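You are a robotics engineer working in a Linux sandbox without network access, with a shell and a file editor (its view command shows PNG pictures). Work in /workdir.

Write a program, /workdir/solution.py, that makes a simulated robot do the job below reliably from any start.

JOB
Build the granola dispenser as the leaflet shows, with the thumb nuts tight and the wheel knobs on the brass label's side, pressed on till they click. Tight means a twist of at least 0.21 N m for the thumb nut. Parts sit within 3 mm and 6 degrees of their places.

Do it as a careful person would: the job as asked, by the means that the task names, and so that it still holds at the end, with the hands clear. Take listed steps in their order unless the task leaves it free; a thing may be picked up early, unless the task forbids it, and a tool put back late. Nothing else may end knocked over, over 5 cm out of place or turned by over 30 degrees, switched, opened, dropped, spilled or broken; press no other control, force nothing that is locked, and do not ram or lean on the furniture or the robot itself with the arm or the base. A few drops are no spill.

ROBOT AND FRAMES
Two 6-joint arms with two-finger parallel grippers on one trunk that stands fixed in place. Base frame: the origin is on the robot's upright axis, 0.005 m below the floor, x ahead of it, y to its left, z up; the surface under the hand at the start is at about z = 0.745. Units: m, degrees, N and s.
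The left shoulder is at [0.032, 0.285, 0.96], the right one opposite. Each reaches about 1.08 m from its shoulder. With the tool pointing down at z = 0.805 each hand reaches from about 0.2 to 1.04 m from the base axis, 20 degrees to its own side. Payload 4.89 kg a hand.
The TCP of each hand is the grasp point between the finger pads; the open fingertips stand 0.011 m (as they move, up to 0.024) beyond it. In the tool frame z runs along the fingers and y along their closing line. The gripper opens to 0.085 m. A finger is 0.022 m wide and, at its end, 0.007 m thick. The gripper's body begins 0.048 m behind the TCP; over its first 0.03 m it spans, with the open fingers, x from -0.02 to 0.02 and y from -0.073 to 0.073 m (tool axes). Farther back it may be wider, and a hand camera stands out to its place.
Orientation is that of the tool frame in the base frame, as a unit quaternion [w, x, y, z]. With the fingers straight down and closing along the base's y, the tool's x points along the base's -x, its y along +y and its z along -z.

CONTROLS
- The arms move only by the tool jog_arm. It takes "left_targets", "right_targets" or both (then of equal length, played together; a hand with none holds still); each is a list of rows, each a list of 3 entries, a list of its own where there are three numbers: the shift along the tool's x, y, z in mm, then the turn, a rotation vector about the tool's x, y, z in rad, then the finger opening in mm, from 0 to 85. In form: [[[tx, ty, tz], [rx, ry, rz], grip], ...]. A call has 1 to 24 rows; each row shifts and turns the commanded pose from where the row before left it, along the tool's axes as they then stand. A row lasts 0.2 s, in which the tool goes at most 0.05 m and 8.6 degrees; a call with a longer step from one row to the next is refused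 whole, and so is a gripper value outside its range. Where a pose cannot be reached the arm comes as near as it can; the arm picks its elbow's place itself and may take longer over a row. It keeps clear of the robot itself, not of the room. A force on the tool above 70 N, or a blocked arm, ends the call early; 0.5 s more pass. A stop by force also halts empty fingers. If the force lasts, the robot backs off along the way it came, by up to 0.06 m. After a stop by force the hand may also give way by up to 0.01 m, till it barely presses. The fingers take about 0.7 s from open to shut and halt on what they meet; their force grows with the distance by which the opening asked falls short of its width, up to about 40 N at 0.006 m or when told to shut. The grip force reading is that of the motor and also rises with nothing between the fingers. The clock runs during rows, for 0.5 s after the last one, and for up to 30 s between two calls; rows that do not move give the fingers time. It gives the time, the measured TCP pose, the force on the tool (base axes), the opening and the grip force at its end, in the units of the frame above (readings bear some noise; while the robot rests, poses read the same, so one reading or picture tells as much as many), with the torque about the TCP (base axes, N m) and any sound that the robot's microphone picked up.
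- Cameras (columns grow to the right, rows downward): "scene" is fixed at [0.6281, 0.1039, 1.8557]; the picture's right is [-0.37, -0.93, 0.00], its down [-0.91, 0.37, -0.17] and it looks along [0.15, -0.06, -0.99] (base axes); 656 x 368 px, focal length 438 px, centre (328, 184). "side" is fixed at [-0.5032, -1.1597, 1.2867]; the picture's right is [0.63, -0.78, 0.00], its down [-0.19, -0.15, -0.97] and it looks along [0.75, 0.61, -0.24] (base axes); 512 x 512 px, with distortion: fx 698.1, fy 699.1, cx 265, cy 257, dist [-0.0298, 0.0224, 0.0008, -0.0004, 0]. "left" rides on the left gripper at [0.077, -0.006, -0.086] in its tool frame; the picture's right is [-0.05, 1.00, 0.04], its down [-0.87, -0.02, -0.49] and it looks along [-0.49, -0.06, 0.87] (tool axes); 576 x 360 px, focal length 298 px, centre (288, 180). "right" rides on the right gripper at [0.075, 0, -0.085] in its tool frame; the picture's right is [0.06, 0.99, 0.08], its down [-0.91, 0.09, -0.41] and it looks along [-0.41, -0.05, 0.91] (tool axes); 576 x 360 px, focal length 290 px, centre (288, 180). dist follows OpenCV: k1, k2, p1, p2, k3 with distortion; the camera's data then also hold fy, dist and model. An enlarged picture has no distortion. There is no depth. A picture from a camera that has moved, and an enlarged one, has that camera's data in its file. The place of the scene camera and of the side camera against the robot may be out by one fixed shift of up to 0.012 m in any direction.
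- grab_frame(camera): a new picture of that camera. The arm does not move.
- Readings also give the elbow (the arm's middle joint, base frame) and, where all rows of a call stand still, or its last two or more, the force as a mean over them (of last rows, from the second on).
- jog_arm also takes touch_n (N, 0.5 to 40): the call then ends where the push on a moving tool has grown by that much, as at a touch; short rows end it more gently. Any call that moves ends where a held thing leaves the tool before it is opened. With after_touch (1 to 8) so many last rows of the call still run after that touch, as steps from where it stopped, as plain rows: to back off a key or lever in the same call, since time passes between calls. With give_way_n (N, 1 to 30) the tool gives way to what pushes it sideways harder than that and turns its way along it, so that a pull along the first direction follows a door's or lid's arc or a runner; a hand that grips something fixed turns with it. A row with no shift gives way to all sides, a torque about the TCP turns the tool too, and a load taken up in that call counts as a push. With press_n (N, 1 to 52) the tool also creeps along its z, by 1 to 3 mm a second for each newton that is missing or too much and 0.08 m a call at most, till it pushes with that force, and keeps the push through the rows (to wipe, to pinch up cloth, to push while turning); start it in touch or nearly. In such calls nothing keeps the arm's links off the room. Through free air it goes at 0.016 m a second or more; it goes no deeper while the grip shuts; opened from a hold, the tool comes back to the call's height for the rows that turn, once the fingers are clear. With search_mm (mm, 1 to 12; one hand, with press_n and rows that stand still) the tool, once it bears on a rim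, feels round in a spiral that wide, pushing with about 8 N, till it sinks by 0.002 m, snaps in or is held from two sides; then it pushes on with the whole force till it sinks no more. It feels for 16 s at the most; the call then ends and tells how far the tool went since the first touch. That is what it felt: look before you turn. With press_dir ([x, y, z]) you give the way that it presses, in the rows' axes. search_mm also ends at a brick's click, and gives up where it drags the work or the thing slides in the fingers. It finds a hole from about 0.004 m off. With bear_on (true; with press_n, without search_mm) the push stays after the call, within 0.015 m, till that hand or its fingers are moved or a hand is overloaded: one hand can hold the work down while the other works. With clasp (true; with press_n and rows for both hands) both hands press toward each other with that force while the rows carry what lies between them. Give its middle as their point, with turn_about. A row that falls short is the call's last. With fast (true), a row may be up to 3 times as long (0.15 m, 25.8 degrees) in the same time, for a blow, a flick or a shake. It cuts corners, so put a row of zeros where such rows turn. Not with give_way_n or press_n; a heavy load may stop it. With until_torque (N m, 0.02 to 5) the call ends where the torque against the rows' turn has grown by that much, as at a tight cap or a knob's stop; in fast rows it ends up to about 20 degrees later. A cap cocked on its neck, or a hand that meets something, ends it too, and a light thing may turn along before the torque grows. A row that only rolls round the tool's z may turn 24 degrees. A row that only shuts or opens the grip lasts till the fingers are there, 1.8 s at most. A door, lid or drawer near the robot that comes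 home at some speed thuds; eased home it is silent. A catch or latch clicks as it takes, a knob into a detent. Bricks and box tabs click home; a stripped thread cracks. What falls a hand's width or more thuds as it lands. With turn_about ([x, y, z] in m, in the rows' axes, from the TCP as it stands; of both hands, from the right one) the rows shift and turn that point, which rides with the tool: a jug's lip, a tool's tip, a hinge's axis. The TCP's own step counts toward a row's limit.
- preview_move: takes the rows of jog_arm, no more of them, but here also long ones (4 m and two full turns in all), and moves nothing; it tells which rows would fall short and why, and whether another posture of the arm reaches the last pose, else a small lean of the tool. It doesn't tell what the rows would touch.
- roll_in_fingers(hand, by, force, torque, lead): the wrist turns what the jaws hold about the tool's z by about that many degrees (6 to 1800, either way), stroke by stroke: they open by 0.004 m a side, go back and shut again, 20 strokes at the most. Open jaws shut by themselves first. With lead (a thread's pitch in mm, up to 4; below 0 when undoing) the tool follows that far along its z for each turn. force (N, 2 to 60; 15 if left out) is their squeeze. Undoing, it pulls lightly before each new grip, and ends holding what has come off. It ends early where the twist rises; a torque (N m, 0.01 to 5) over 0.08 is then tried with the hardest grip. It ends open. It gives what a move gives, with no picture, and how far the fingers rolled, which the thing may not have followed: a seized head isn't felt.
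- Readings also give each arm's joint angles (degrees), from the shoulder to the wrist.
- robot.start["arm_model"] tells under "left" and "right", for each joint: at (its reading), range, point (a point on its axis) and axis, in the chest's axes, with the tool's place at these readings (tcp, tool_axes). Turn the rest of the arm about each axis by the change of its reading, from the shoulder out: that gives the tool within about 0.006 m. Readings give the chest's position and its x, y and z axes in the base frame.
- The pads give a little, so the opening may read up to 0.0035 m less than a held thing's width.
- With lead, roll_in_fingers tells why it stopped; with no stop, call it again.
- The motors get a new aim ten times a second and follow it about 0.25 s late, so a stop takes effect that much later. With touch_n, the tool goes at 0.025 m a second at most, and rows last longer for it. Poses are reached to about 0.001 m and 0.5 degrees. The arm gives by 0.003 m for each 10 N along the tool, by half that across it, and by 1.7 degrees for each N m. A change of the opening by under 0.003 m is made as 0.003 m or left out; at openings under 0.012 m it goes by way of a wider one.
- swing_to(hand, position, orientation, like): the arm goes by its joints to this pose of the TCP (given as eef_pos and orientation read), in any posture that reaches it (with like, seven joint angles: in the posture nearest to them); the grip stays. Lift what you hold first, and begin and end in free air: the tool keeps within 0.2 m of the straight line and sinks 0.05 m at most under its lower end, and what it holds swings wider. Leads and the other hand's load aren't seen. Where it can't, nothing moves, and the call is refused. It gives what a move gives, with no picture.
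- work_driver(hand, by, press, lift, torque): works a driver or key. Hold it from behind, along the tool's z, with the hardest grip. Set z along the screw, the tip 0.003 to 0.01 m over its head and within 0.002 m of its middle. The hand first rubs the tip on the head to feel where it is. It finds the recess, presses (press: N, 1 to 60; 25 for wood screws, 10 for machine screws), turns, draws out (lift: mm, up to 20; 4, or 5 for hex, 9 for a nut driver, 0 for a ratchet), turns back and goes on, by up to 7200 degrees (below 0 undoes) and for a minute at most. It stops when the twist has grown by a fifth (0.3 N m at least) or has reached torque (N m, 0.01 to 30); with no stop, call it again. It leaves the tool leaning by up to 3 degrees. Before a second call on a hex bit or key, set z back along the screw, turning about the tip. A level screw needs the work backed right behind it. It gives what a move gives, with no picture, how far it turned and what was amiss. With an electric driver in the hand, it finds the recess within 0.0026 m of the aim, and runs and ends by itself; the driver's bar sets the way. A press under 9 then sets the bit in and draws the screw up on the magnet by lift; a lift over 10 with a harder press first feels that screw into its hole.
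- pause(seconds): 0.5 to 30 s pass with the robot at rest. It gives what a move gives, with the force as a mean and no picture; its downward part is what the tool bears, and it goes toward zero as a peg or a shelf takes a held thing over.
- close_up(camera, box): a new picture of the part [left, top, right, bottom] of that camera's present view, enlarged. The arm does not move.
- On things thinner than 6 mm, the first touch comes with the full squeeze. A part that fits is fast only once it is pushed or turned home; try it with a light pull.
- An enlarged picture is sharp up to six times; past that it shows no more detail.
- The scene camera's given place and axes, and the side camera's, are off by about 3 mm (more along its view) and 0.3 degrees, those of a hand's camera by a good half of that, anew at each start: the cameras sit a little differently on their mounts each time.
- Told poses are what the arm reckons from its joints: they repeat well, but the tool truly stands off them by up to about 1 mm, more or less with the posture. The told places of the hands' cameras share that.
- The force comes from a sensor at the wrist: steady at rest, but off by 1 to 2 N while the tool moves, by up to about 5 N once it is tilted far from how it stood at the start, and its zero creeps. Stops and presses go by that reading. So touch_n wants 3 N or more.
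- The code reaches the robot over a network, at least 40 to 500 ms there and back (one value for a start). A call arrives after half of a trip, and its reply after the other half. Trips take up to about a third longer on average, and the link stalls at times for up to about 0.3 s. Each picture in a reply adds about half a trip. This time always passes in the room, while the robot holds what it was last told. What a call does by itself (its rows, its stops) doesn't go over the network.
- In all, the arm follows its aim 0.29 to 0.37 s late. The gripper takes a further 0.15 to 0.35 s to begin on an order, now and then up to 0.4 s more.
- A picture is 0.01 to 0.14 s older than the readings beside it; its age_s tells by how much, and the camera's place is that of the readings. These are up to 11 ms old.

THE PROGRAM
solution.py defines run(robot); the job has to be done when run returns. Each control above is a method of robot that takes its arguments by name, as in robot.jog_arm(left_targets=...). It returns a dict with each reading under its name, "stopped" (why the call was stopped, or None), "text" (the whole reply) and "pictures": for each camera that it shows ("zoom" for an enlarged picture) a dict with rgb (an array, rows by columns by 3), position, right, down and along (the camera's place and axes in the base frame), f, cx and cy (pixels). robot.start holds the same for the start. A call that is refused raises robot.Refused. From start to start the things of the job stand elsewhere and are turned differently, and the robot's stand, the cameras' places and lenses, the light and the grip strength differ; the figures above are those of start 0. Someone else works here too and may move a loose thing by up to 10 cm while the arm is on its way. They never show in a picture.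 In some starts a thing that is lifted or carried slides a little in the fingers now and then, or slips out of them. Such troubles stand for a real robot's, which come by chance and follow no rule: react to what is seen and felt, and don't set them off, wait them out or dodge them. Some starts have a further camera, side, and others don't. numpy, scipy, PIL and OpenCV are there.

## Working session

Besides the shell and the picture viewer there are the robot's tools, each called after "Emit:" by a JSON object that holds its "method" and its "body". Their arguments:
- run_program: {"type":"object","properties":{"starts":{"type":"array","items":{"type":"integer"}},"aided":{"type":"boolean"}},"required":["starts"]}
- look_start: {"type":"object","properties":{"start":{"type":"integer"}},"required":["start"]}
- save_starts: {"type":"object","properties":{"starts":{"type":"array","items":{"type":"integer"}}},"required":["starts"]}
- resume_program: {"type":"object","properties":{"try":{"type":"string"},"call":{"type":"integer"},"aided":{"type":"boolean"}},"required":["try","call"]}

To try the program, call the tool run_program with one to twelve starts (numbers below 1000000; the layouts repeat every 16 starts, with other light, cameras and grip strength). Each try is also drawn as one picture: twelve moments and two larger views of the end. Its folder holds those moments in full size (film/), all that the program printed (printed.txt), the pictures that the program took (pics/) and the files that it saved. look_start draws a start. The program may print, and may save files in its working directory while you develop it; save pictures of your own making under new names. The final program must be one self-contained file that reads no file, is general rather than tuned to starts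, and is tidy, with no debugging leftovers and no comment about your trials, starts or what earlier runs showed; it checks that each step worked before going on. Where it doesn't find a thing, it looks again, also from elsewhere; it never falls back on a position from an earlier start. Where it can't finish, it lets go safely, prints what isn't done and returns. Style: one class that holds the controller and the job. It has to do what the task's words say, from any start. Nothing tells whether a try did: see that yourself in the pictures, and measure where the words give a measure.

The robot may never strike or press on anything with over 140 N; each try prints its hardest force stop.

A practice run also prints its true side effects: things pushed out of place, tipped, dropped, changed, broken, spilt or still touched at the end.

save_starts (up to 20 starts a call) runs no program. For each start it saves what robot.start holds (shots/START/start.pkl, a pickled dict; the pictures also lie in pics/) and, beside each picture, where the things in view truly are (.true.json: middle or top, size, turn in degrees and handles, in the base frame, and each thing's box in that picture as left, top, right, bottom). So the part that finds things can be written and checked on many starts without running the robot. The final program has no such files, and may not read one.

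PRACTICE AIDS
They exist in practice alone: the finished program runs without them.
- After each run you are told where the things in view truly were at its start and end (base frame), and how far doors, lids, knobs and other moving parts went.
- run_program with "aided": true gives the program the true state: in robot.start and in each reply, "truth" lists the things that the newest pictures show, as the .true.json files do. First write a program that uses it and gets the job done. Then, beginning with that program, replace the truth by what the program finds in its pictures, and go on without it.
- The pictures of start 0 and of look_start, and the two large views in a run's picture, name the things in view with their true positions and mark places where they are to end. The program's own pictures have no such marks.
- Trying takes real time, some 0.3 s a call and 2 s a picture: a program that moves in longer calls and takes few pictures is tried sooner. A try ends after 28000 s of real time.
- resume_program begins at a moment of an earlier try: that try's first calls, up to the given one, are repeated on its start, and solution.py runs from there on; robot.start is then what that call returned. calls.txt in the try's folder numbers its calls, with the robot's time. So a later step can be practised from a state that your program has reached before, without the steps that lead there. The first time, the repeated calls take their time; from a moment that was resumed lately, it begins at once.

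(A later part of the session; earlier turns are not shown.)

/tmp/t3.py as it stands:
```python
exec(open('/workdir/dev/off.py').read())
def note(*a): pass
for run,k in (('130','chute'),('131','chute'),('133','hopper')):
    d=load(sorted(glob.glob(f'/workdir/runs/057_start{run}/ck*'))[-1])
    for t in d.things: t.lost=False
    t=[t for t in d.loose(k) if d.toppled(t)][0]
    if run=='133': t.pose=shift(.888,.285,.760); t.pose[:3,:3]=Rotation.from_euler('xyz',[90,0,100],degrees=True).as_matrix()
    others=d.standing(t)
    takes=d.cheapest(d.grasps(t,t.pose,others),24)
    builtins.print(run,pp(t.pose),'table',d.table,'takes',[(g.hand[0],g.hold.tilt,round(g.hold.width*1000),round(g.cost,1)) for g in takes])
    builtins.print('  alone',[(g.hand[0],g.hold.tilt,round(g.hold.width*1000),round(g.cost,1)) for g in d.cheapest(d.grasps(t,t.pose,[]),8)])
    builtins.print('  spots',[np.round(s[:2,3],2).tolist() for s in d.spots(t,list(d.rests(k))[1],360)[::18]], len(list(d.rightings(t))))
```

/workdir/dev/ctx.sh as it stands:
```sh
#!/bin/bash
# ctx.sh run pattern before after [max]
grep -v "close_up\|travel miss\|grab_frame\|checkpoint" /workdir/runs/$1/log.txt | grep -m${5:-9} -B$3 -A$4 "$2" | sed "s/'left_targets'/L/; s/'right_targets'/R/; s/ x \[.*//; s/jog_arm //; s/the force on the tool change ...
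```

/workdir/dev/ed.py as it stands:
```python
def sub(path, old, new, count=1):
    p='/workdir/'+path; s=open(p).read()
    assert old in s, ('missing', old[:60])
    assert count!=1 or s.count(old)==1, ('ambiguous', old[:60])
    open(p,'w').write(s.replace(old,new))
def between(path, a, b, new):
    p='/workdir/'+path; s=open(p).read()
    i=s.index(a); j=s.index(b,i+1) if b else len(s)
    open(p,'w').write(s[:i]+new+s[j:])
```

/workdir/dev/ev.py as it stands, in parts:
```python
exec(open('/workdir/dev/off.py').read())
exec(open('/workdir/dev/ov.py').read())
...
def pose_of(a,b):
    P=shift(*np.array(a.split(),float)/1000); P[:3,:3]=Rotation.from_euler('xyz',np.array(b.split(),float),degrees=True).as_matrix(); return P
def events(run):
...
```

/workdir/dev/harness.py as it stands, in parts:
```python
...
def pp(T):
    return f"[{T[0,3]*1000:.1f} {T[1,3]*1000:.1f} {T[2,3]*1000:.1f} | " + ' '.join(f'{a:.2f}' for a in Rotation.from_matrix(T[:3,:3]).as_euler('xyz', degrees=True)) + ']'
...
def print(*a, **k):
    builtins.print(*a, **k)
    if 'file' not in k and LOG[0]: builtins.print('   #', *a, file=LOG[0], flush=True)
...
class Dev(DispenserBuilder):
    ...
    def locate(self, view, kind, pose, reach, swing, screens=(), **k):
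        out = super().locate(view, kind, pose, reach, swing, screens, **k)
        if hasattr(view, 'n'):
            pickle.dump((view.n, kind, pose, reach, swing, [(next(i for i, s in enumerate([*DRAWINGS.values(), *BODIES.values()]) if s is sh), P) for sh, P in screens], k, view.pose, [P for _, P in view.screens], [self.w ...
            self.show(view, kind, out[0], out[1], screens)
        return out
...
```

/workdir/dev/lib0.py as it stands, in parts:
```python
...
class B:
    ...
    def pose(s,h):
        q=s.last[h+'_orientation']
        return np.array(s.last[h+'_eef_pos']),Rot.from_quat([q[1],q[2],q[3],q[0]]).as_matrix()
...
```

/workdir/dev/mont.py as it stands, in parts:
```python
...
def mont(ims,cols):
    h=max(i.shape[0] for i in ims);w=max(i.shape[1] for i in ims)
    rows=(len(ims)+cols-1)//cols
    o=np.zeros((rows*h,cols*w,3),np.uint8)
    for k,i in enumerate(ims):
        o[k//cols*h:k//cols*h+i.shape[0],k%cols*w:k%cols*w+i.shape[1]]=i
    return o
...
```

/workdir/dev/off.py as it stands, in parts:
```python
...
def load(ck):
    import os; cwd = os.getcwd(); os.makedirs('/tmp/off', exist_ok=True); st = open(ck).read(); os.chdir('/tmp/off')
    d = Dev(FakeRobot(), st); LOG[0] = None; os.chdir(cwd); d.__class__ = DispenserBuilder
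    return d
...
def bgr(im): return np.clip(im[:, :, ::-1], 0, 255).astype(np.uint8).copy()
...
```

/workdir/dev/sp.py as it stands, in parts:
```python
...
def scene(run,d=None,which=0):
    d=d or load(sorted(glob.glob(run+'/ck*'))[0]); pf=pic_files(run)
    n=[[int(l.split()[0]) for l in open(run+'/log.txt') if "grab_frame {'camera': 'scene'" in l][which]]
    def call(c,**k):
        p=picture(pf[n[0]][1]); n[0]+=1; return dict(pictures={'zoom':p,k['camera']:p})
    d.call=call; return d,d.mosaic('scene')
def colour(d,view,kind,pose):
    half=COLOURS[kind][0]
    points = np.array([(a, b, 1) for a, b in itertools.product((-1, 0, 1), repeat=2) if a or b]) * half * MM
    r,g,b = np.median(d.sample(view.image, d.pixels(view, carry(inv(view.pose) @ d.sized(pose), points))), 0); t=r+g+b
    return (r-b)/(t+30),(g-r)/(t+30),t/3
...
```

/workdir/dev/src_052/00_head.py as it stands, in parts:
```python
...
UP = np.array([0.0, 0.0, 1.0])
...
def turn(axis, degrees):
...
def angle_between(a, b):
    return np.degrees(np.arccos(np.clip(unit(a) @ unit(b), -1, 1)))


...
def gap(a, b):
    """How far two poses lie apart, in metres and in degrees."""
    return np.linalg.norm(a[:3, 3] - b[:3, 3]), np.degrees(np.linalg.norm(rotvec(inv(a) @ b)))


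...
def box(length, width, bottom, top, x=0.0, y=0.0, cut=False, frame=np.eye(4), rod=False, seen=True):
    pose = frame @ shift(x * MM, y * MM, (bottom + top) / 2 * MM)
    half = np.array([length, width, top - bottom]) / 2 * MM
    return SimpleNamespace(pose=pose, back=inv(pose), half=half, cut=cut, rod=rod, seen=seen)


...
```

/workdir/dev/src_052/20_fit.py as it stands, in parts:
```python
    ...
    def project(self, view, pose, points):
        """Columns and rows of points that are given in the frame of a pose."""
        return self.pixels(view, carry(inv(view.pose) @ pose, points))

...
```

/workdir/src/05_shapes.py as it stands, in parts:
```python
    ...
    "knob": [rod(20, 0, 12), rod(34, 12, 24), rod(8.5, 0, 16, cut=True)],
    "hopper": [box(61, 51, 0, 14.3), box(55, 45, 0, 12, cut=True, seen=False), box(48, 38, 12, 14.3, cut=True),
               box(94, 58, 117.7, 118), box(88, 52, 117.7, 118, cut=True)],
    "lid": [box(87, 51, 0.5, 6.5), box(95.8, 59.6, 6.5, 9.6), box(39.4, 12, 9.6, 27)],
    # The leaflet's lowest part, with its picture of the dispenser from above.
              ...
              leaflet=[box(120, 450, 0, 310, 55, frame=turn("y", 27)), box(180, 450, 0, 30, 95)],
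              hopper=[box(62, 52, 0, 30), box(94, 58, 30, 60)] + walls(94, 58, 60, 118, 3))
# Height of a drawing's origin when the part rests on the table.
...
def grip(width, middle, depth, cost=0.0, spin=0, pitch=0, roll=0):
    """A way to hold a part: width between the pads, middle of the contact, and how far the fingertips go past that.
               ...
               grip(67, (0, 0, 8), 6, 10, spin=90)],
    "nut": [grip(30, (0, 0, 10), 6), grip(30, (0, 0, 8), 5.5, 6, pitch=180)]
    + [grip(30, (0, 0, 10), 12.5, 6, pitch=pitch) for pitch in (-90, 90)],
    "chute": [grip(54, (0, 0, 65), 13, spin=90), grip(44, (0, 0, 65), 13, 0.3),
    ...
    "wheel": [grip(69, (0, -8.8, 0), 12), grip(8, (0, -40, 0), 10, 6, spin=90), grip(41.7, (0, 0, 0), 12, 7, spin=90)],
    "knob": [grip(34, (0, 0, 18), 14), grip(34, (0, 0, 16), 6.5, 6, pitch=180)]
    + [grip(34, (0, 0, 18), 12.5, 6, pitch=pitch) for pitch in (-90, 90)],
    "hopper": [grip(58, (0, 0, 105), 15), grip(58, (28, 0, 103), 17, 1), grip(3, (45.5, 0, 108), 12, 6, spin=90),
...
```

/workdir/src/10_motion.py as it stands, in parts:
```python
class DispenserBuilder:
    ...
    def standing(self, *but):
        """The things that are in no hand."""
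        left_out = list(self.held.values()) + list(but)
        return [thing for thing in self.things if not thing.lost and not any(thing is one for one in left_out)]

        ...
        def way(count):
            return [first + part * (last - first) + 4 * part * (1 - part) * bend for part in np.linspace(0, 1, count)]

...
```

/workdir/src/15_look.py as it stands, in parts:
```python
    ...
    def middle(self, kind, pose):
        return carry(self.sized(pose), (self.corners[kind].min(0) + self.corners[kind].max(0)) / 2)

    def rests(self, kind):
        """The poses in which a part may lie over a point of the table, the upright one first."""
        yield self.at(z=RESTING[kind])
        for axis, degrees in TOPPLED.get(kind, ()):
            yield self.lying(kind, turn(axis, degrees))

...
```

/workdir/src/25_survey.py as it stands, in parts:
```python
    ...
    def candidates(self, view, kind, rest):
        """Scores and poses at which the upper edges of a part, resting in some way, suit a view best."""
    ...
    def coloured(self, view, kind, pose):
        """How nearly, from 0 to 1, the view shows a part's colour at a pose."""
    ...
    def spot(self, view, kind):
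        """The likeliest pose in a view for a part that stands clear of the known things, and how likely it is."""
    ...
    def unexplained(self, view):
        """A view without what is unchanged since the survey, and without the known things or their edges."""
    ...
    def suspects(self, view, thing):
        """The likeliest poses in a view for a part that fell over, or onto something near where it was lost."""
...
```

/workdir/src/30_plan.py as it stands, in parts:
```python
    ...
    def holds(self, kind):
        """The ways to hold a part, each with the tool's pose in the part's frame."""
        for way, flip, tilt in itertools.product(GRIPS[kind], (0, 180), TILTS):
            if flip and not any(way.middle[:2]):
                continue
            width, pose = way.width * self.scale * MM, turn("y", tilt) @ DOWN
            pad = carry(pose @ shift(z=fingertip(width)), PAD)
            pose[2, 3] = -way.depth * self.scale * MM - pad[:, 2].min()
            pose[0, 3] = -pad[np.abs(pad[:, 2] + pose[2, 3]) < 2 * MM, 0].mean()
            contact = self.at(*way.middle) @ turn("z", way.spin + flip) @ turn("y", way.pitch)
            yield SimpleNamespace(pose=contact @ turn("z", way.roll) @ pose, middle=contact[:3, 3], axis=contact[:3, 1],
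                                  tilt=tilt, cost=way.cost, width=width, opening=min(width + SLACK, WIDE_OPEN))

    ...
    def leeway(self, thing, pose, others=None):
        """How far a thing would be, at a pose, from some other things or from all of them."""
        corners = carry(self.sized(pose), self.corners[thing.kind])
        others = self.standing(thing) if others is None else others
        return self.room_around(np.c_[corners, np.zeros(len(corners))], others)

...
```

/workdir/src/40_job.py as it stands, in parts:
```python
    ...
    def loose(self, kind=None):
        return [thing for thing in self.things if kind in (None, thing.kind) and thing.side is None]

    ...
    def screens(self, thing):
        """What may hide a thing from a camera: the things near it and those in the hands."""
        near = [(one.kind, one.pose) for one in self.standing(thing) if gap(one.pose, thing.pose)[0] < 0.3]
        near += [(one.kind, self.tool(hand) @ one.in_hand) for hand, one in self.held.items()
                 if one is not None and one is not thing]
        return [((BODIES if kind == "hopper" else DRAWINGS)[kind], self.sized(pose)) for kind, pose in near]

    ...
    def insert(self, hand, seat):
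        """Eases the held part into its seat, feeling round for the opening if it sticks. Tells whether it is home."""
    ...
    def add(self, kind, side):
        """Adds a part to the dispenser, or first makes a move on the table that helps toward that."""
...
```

View /workdir/v/a2.png

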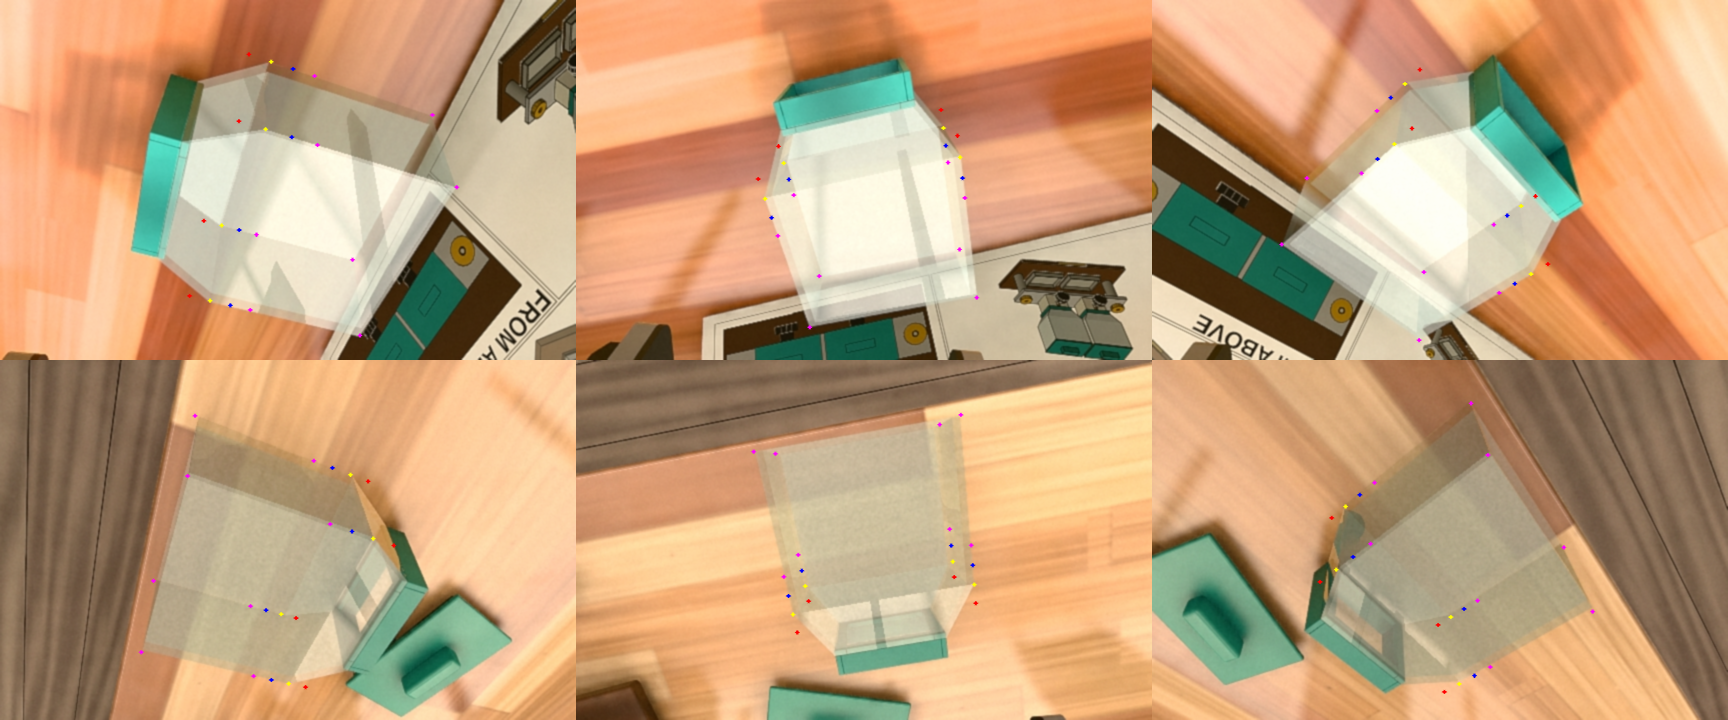

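```bash
cd /workdir && cat > dev/hs.py <<'EOF'
"""scene-camera suspects for fallen hoppers, and survey margins of upright ones"""
exec(open('/workdir/dev/ev.py').read())
exec(open('/workdir/dev/sp.py').read().split("if __name__")[0].split('\n',1)[1])
OUT=[]
def note(*a):
    if a[0]=='suspect': OUT.append(a[1])
K=sys.argv[1]
for run in sys.argv[2:]:
    R='/workdir/runs/'+run
    scenes=[int(l.split()[0]) for l in open(R+'/log.txt') if "grab_frame {'camera': 'scene'" in l]; done=set(); seen=[]
    for e in events(run):
        w=max([i for i,n in enumerate(scenes) if n<e.n],default=None)
        if e.kind!=K or w in done or not(e.ev>.15 and e.ev<1 or e.ev>{'hopper':400,'chute':400}.get(K,120)) or any(gap(e.pose,p)[0]<.005 for p in seen): continue
        done.add(w); seen.append(e.pose); d=load(e.ck); d,V=scene(R,d,w)
        if getattr(d,'backdrop',None) is None: continue
        L=d.loose(K); sh=[d.locate(V,K,t.pose,.005,3,d.screens(t),coarse=1.5)[1] for t in L]; t=L[int(np.argmin(sh))]; t.lost=True; t.pose=e.pose
        p,m=d.spot(V,K); OUT.clear(); S=list(itertools.islice(d.suspects(V,t),3))
        f=lambda p:'%d/%d'%(np.linalg.norm(d.middle(K,p)-d.middle(K,e.pose))*1000,angle_between(p[:3,2],e.pose[:3,2]))
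        builtins.print(run,e.n,'tilt',round(angle_between(e.pose[:3,2],UP)),'spot %.2f'%m,p is not None and f(p),'| suspects',[f(p) for p in S],[float(x) for x in OUT[:3]],flush=True)
EOF
export OMP_NUM_THREADS=1; H="028_start77 029_start82 029_start72 029_start87 052_start127 057_start132 057_start133 057_start136"
python3 dev/hs.py hopper $H > /tmp/h_old 2>&1 &
sleep 8
cat > /tmp/e5.py <<'EOF'
import sys; sys.path.insert(0,'/workdir/dev')
from ed import *
between('src/05_shapes.py','    "hopper": [box(61, 51','    "lid": [box(87','''    # Of the hopper's clear body, only the corners and the rim are drawn.
    "hopper": [box(94, 58, 40, 117), box(93.4, 60, 39, 118, cut=True, seen=False),
               box(96, 57.4, 39, 118, cut=True, seen=False), box(94, 58, 117.7, 118), box(88, 52, 117.7, 118, cut=True),
               box(61, 51, 0, 14.3), box(55, 45, 0, 12, cut=True, seen=False), box(48, 38, 12, 14.3, cut=True)],
''')
sub('src/05_shapes.py','hopper=[box(62, 52, 0, 30), box(94, 58, 30, 60)]','hopper=[box(62, 52, 0, 20), box(78, 55, 20, 30), box(94, 58, 30, 60)]')
sub('src/05_shapes.py','''grip(30, (0, 0, 8), 5.5, 6, pitch=180)]
    + [grip(30, (0, 0, 10), 12.5, 6, pitch=pitch) for pitch in (-90, 90)],''','''grip(30, (0, 0, 8), 5.5, 6, pitch=180),
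            grip(30, (0, 0, 10), 12.5, 6, pitch=90)],''')
sub('src/05_shapes.py','''grip(34, (0, 0, 16), 6.5, 6, pitch=180)]
    + [grip(34, (0, 0, 18), 12.5, 6, pitch=pitch) for pitch in (-90, 90)],''','''grip(34, (0, 0, 16), 6.5, 6, pitch=180),
             grip(34, (0, 0, 18), 12.5, 6, pitch=90)],''')
sub('src/30_plan.py','if flip and not any(way.middle[:2]):','if flip and not any((*way.middle[:2], way.pitch % 180)):')
sub('src/30_plan.py','turn("z", way.spin + flip) @ turn("y", way.pitch)','turn("z", way.spin) @ turn("y", way.pitch) @ turn("z", flip)')
EOF
python3 /tmp/e5.py; python3 dev/hs.py hopper $H > /tmp/h_new 2>&1; wait; cat /tmp/h_old; echo; cat /tmp/h_new; python3 /tmp/t3.py | cut -c1-260
```

```text
028_start77 373 tilt 89 spot 0.00 False | suspects ['2/0', '47/174', '70/83'] [0.47, 0.3, 0.27]
028_start77 404 tilt 0 spot 0.42 2/0 | suspects ['3/0', '61/90', '76/89'] [0.44, 0.23, 0.21]
029_start82 594 tilt 83 spot 0.00 False | suspects ['8/7', '49/67', '40/82'] [0.39, 0.31, 0.28]
029_start82 633 tilt 0 spot 0.48 0/0 | suspects ['1/0', '73/90', '87/90'] [0.52, 0.35, 0.29]
029_start72 451 tilt 90 spot 0.00 False | suspects ['1/0', '40/89', '34/89'] [0.57, 0.19, 0.17]
029_start72 490 tilt 1 spot 0.44 0/0 | suspects ['1/0', '42/90', '76/89'] [0.47, 0.3, 0.27]
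029_start87 370 tilt 89 spot 0.22 321/89 | suspects ['2/1', '260/43', '104/176'] [0.43, 0.26, 0.25]
029_start87 424 tilt 0 spot 0.44 0/0 | suspects ['0/0', '39/89', '241/89'] [0.45, 0.28, 0.23]
052_start127 447 tilt 90 spot 0.03 938/90 | suspects ['1/0', '38/162', '108/177'] [0.39, 0.28, 0.24]
052_start127 486 tilt 0 spot 0.46 1/0 | suspects ['1/0', '45/89', '76/179'] [0.49, 0.22, 0.21]
057_start132 580 tilt 95 spot 0.00 False | suspects ['6/4', '35/172', '98/105'] [0.49, 0.26, 0.26]
057_start133 440 tilt 90 spot 0.00 False | suspects ['113/178', '57/175', '24/93'] [0.27, 0.23, 0.21]
057_start136 527 tilt 90 spot 0.00 False | suspects ['1/0', '84/93', '37/89'] [0.55, 0.26, 0.22]

028_start77 373 tilt 89 spot 0.00 False | suspects ['1/2', '38/5', '70/90'] [0.36, 0.2, 0.2]
028_start77 404 tilt 0 spot 0.46 2/0 | suspects ['3/0', '58/90', '43/0'] [0.48, 0.23, 0.18]
029_start82 594 tilt 83 spot 0.04 357/82 | suspects ['7/7', '42/82', '37/97'] [0.4, 0.3, 0.22]
029_start82 633 tilt 0 spot 0.50 0/0 | suspects ['1/0', '38/89'] [0.54, 0.14]
029_start72 451 tilt 90 spot 0.15 474/89 | suspects ['1/0', '36/89', '41/90'] [0.44, 0.19, 0.18]
029_start72 490 tilt 1 spot 0.48 0/0 | suspects ['1/0', '44/90', '38/0'] [0.51, 0.22, 0.18]
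029_start87 370 tilt 89 spot 0.24 324/89 | suspects ['0/1', '52/89', '79/95'] [0.4, 0.21, 0.18]
029_start87 424 tilt 0 spot 0.46 0/0 | suspects ['0/0', '47/90', '52/90'] [0.46, 0.24, 0.22]
052_start127 447 tilt 90 spot 0.14 519/90 | suspects ['1/0', '43/90', '41/107'] [0.38, 0.22, 0.16]
052_start127 486 tilt 0 spot 0.45 1/0 | suspects ['1/0', '53/89', '45/90'] [0.49, 0.27, 0.25]
057_start132 580 tilt 95 spot 0.00 False | suspects ['6/4', '30/94', '47/85'] [0.49, 0.23, 0.23]
057_start133 440 tilt 90 spot 0.00 301/90 | suspects ['47/1', '40/174', '36/89'] [0.15, 0.14, 0.14]
057_start136 527 tilt 90 spot 0.12 538/89 | suspects ['2/0', '37/89', '73/90'] [0.51, 0.22, 0.21]
130 [806.5 440.6 764.2 | 90.19 0.09 108.28] table 0.7431418564266437 takes [('l', 0, 52, np.float64(3.0)), ('l', -10, 52, np.float64(3.1)), ('l', 10, 52, np.float64(3.1)), ('l', -20, 52, np.float64(3.2)), ('l', -30, 52, np.float64(3.5)), ('l', 20, 52, np.float
  alone [('l', 0, 52, np.float64(3.0)), ('l', -10, 52, np.float64(3.1)), ('l', 10, 52, np.float64(3.1)), ('l', -20, 52, np.float64(3.2)), ('l', -30, 52, np.float64(3.5)), ('l', -38, 52, np.float64(3.7)), ('l', -45, 52, np.float64(4.0)), ('l', 20, 52, np.float6
  spots [[0.66, 0.04], [0.74, 0.02], [0.64, 0.12], [0.82, 0.02], [0.68, -0.04], [0.92, 0.02], [0.62, 0.2], [0.98, 0.08]] 196
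131 [886.6 -527.8 754.9 | 90.34 0.31 90.04] table 0.7326110012683134 takes []
  alone [('r', 0, 54, np.float64(3.1)), ('r', -10, 54, np.float64(3.1)), ('r', -20, 54, np.float64(3.2)), ('r', -30, 54, np.float64(3.5)), ('r', -38, 54, np.float64(3.8)), ('r', -45, 54, np.float64(4.0))]
  spots [[0.74, 0.08], [0.7, -0.08], [0.72, -0.16], [0.8, -0.16], [0.72, -0.0], [0.8, 0.14], [0.62, -0.5], [0.86, 0.06]] 0
133 [888.0 285.0 760.0 | 90.00 0.00 100.00] table 0.7332532559939607 takes [('l', -20, 60, np.float64(5.3)), ('l', 0, 60, np.float64(5.6)), ('l', -10, 60, np.float64(5.7)), ('l', -30, 60, np.float64(5.8)), ('l', -38, 60, np.float64(6.6)), ('l', -45, 60, np.flo
  alone [('l', -20, 60, np.float64(5.3)), ('l', 0, 60, np.float64(5.6)), ('l', -10, 60, np.float64(5.7)), ('l', -30, 60, np.float64(5.8)), ('l', -38, 60, np.float64(6.6)), ('l', -45, 60, np.float64(7.0)), ('l', -52, 60, np.float64(7.3)), ('l', 10, 60, np.float
  spots [[0.66, -0.08], [0.62, 0.28], [0.68, -0.22], [0.9, 0.24], [0.8, 0.34], [0.64, 0.04], [0.86, 0.21], [0.7, -0.41]] 414
```

```bash
cd /workdir && grep -n "wires\|Of the hopper" src/05_shapes.py && cat > /tmp/t4.py <<'EOF'
exec(open('/workdir/dev/ev.py').read())
exec(open('/workdir/dev/sp.py').read().split("if __name__")[0].split('\n',1)[1])
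def note(*a): pass
ims=[]
for run,n,P in (('057_start133',430,pose_of('888 285 760','90 0 100')),('057_start132',610,pose_of('1009 -507 735','0 0 93'))):
    R='/workdir/runs/'+run
    scenes=[int(l.split()[0]) for l in open(R+'/log.txt') if "grab_frame {'camera': 'scene'" in l]
    ns=[e.n for e in events(run) if e.kind=='hopper']; n=ns[0] if run[-1]=='3' else ns[1]
    w=max(i for i,m in enumerate(scenes) if m<n)
    d=load([c for c in sorted(glob.glob(R+'/ck*')) if int(c[-8:-4])<n][-1]); d,V=scene(R,d,w)
    t=min(d.loose('hopper'),key=lambda t:gap(t.pose,P)[0]); t.lost=True
    builtins.print(run,n,scenes[w],pp(t.pose),'leeway',d.leeway(t,P),[(o.kind,round(d.leeway(t,P,[o]),3)) for o in d.standing() if d.leeway(t,P,[o])<.02],'col',d.coloured(V,'hopper',P),colour(d,V,'hopper',P))
    builtins.print([(round(s,2),pp(p)) for s,p in itertools.islice(d.candidates(V,'hopper',list(d.rests('hopper'))[run[-1]=='3']),2)])
    U=d.unexplained(V); c=d.project(V,P,np.array([[0,0,.06]]))[0].astype(int)
    for im in (V.image,np.nan_to_num(U.image)):
        ims.append(cv2.getRectSubPix(bgr(im),(500,400),tuple(map(float,c))))
cv2.imwrite('/workdir/v/a2.png',mont(ims,4))
EOF
python3 /tmp/t4.py; grep "spot hopper" runs/057_start132/log.txt
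```

```text
25:    # Of the hopper's clear body, only the corners and the rim are drawn.
057_start133 422 405 [909.7 280.4 733.3 | 0.01 0.01 122.37] leeway 0.002552669967327948 [('leaflet', np.float64(0.003))] col 1.0 (np.float32(-0.12063477), np.float32(0.19497834), np.float32(99.879005))
[(0.45, '[888.8 285.4 761.8 | 90.00 0.00 100.46]'), (0.41, '[865.2 -56.3 761.8 | 90.00 -0.00 -61.58]')]
057_start132 620 597 [946.2 -360.7 736.0 | -0.01 -0.00 144.70] leeway 0.1 [] col 0.30184245019244926 (np.float32(0.19424811), np.float32(-0.06173303), np.float32(107.43595))
[(0.46, '[850.0 -62.0 736.0 | 0.00 0.00 87.26]'), (0.45, '[788.0 -348.0 736.0 | 0.00 0.00 72.08]')]
   # spot hopper 0.55
   # spot hopper 0.47
   # spot hopper 0.55
   # spot hopper 0.48
   # spot hopper 0.0
   # spot hopper 0.0
   # spot hopper 0.12
   # spot hopper 0.0
   # spot hopper 0.0
   # spot hopper 0.13
   # spot hopper 0.0
```

View /workdir/v/a2.png

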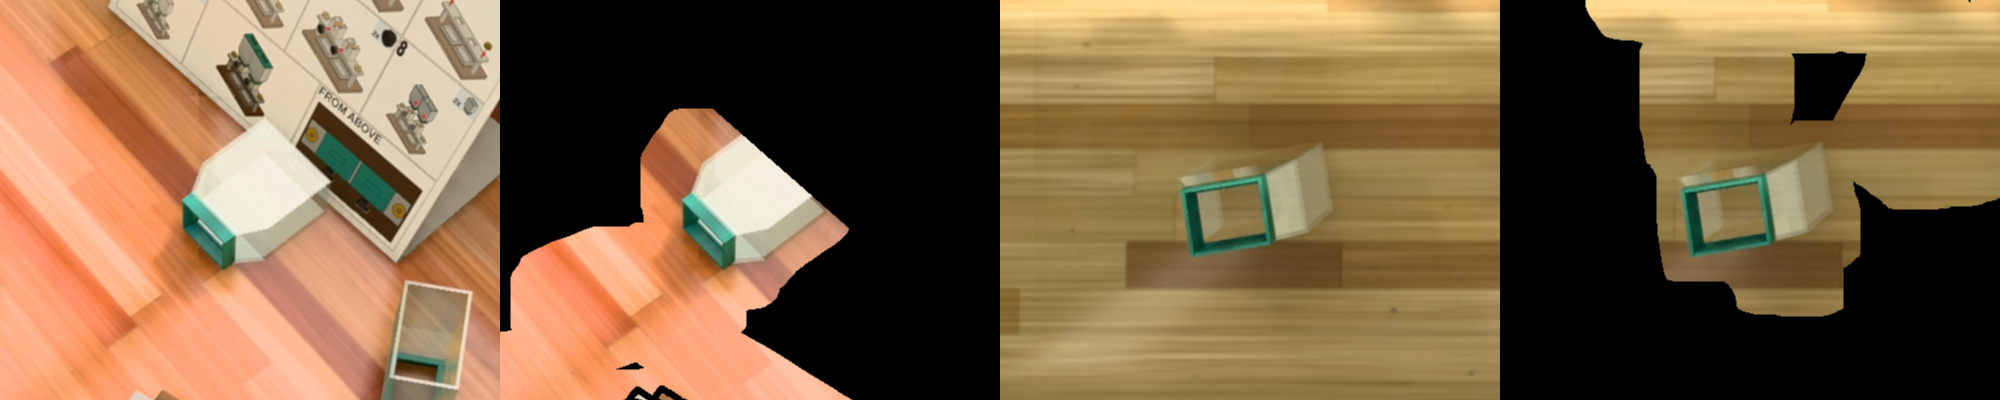

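```bash
cd /workdir && W=190 dev/ctx.sh 057_start132 "fingers missed" 14 0 1; echo; W=190 dev/ctx.sh 057_start134 "fingers missed" 14 0 2; echo;  W=190 dev/ctx.sh 057_start131 "fingers missed" 14 0 1; echo; W=190 dev/ctx.sh 057_start136 "fingers missed" 12 0 1
```

```text
   # plan cost 20.34 right tilt 45 w 0.059 hopper direct False
   # move over hopper 20.34 right tilt 45
658 {R: 17} 1803.7 r [0.9232, -0.514, 0.9405] F[2.6, 1.2, 1.0] w0.0732 g0.2 
659 {R: 4, touch_n: 12} 1806.2 r [0.924, -0.5136, 0.9081] F[2.2, 0.5, 1.8] w0.0732 g0.1 
   # fit hopper [660] share 0.55 [1009.8 -507.6 849.3 | 179.74 -0.33 -86.56]
   # look hopper moved [-0.4 -1.4 1.0 | 0.00 -0.01 0.08]
661 {R: 3} 1808.0 r [0.9497, -0.5105, 0.8822] F[1.7, 0.6, 2.0] w0.0732 g0.2 
662 {R: 11, touch_n: 5} 1811.0 r [0.9814, -0.5089, 0.8508] F[1.5, 0.3, 1.9] w0.0732 g0.1 
   # fit hopper [663] share 0.51 [1009.3 -507.5 849.1 | 179.74 -0.33 -86.56]
   # look hopper moved [-0.1 0.5 0.2 | 0.00 -0.00 -0.00]
664 {R: 2} 1814.1 r [0.9815, -0.5089, 0.8519] F[2.2, 0.1, 5.6] w0.0648 g38.5 
   # width 0.0648 0.0588040340862923
665 {R: 2} 1815.7 r [0.9819, -0.5091, 0.8504] F[2.2, 0.4, 1.2] w0.0737 g0.1 
666 {R: 7} 1817.9 r [0.9257, -0.5119, 0.9071] F[2.8, 0.9, 1.7] w0.0737 g0.0 
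   # Trying again: the fingers missed the hopper.

258 {L: 3, touch_n: 12} 657.6 l [0.7966, 0.279, 0.9284] F[-0.9, -0.7, 1.1] w0.0 g34.0 
260 {L: 13, touch_n: 12} 661.2 l [0.8356, 0.2368, 0.9299] F[0.4, -0.2, 0.6] w0.0 g33.8 
262 {L: 13, touch_n: 12} 665.5 l [0.7663, 0.2131, 0.9282] F[1.7, -0.2, 0.2] w0.0 g33.2 
   # rests [np.float64(0.146), np.float64(0.018), np.float64(0.013), np.float64(0.222)]
   # examined nut 0.222 3 [800.1 237.1 763.8 | -179.71 -0.07 -0.00]
   # plan cost 20.31 left tilt -45 w 0.029 nut direct False
   # move over nut 20.31 left tilt -45
264 {L: 16, touch_n: 12} 681.9 l [0.7435, 0.2695, 0.8321] F[0.4, -1.0, 2.3] w0.0432 g0.0 
   # fit nut [265] share 0.65 [800.5 236.6 763.7 | 179.72 -0.08 150.03]
   # look nut moved [-0.6 -0.2 0.1 | 0.00 0.00 -0.03]
266 {L: 3} 683.7 l [0.765, 0.2565, 0.8066] F[0.2, -1.2, 1.4] w0.0432 g0.0 
267 {L: 10, touch_n: 5} 686.3 l [0.7888, 0.2429, 0.7807] F[0.0, -0.9, 3.2] w0.0432 g0.1 stopped in row 10: TOUCH
268 pause {seconds: 0.5} 687.4 
269 {L: 7} 689.6 l [0.7437, 0.2685, 0.8319] F[0.3, -0.9, 1.3] w0.0432 g0.0 
   # Trying again: the fingers missed the nut.
--
290 {L: 3, touch_n: 12} 709.0 l [0.7968, 0.2797, 0.9283] F[-1.3, -0.2, 1.7] w0.0432 g0.1 
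292 {L: 13, touch_n: 12} 712.6 l [0.8367, 0.2372, 0.93] F[0.0, 0.2, 0.0] w0.0432 g0.0 
294 {L: 13, touch_n: 12} 717.1 l [0.766, 0.2134, 0.9288] F[2.2, 0.3, 0.9] w0.0432 g0.1 
   # rests [np.float64(0.144), np.float64(0.048), np.float64(0.004), np.float64(0.218)]
   # examined nut 0.218 3 [800.3 237.2 764.2 | -179.72 0.08 -0.03]
   # plan cost 20.1 left tilt -45 w 0.029 nut direct False
   # move over nut 20.1 left tilt -45
296 {L: 16, touch_n: 12} 733.1 l [0.7436, 0.27, 0.8323] F[0.1, -1.3, 2.0] w0.0432 g0.1 
   # fit nut [297] share 0.66 [800.0 236.6 763.9 | 179.80 -0.21 150.01]
   # look nut moved [-0.1 -0.6 0.3 | 0.00 0.00 -0.03]
298 {L: 3} 734.8 l [0.7642, 0.2558, 0.8069] F[-0.3, -0.6, 1.8] w0.0432 g0.0 
299 {L: 10, touch_n: 5} 737.5 l [0.79, 0.2427, 0.7794] F[-0.6, -0.5, 1.3] w0.0432 g0.0 stopped in row 10: TOUCH
300 pause {seconds: 0.5} 738.6 
301 {L: 7} 740.7 l [0.7433, 0.2692, 0.8325] F[-0.4, -0.8, 1.7] w0.0432 g0.0 
   # Trying again: the fingers missed the nut.

81 {R: 8} 165.1 r [0.9743, -0.3341, 0.8479] F[-0.7, -0.1, 0.2] w0.0716 g0.0 
   # fit dish [82] share 0.84 [990.6 -334.2 747.0 | 0.01 0.04 -0.23]
   # look dish moved [0.2 0.2 -0.5 | 0.00 -0.00 -0.11]
   # result [0.2 0.2 -0.5 | 0.00 -0.00 -0.11]
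   # STEP add (dish, 1) True 165.1 cpu 36
   # plan cost 0.82 right tilt -20 w 0.058 dish direct True
83 {R: 13} 169.5 r [0.6085, -0.537, 0.9] F[-1.0, -0.2, 0.3] w0.0716 g0.0 
84 {R: 6, touch_n: 12} 173.4 r [0.6069, -0.5363, 0.8347] F[-1.3, -0.2, 0.6] w0.0716 g0.1 
   # fit dish [85] share 0.75 [635.4 -516.5 731.6 | 0.00 0.01 33.24]
   # look dish moved [2.3 0.8 -1.0 | 0.00 0.01 -0.24]
86 {R: 3} 175.4 r [0.6186, -0.5278, 0.8009] F[-1.2, -0.3, 0.6] w0.0716 g0.1 
87 {R: 11, touch_n: 5} 178.2 r [0.6301, -0.5208, 0.7666] F[-1.6, 0.0, 2.1] w0.0716 g0.3 stopped in row 11: TOUCH
88 pause {seconds: 0.5} 179.5 
89 {R: 6} 181.6 r [0.6085, -0.5338, 0.8329] F[-1.2, -0.3, 0.0] w0.0716 g0.1 
   # Trying again: the fingers missed the dish.

   # label 2.1294215 1.0
   # STEP read_label () True 91.4 cpu 32
   # plan cost 0.78 left tilt -10 w 0.054 dish direct True
56 {L: 10} 96.7 l [0.6857, 0.3238, 0.9087] F[-0.5, -0.3, -0.3] w0.0685 g0.1 
57 {L: 5, touch_n: 12} 100.4 l [0.6859, 0.3238, 0.8497] F[-0.1, -0.1, -0.3] w0.0685 g0.0 
   # fit dish [58] share 0.91 [690.2 339.8 744.0 | 0.00 -0.00 79.54]
   # look dish moved [0.5 -1.2 -0.4 | 0.00 -0.00 -0.17]
59 {L: 3} 102.4 l [0.6879, 0.3297, 0.8146] F[-0.4, 0.1, -0.4] w0.0685 g0.1 
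60 {L: 10, touch_n: 5} 105.3 l [0.6899, 0.337, 0.7704] F[-0.5, 0.3, 0.2] w0.0685 g0.1 
   # fit dish [61] share 0.19 [693.5 344.2 744.9 | -0.00 -0.00 82.07]
   # look dish moved [5.0 -2.5 0.9 | -0.00 -0.00 2.53]
62 {L: 7} 108.2 l [0.6874, 0.3231, 0.8488] F[-0.5, 0.4, -0.4] w0.0685 g0.0 
   # Trying again: the fingers missed the dish.
```

```bash
cd /workdir && ls && wc -l src/*.py && cat dev/final.sh dev/mk.sh dev/kall.sh
```

```text
__pycache__
dev
pics
runs
shots
solution.py
src
src_v2
start0
v
   187 src/00_head.py
    89 src/03_arm.py
   117 src/05_shapes.py
   216 src/10_motion.py
   241 src/15_look.py
    94 src/20_fit.py
   254 src/25_survey.py
   184 src/30_plan.py
   458 src/40_job.py
  1840 total
#!/bin/bash
cd /workdir; out=${1:-solution.py}
cat src/*.py | grep -v '^ *note(' > $out
printf '\n\ndef run(robot):\n    DispenserBuilder(robot).build()\n' >> $out
python3 -m py_compile $out && wc $out
#!/bin/bash
# usage: mk.sh script.py [checkpoint]
cd /workdir; cat src/*.py dev/harness.py > solution.py
if [ -n "$2" ]; then echo "STATE='$(cat $2)'" >> solution.py; else echo "STATE=None" >> solution.py; fi
cat $1 >> solution.py; python3 -m py_compile solution.py
cd /workdir; export OMP_NUM_THREADS=1; (timeout 570 python3 dev/kin.py "range(0,16,2)" > /tmp/k0 2>&1 & timeout 570 python3 dev/kin.py "range(1,16,2)" > /tmp/k1 2>&1; wait); cat /tmp/k0 /tmp/k1 | sort -n | sed 's/ 0.0 | 0.00 0.00//; s/|ma |/|/g'
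```

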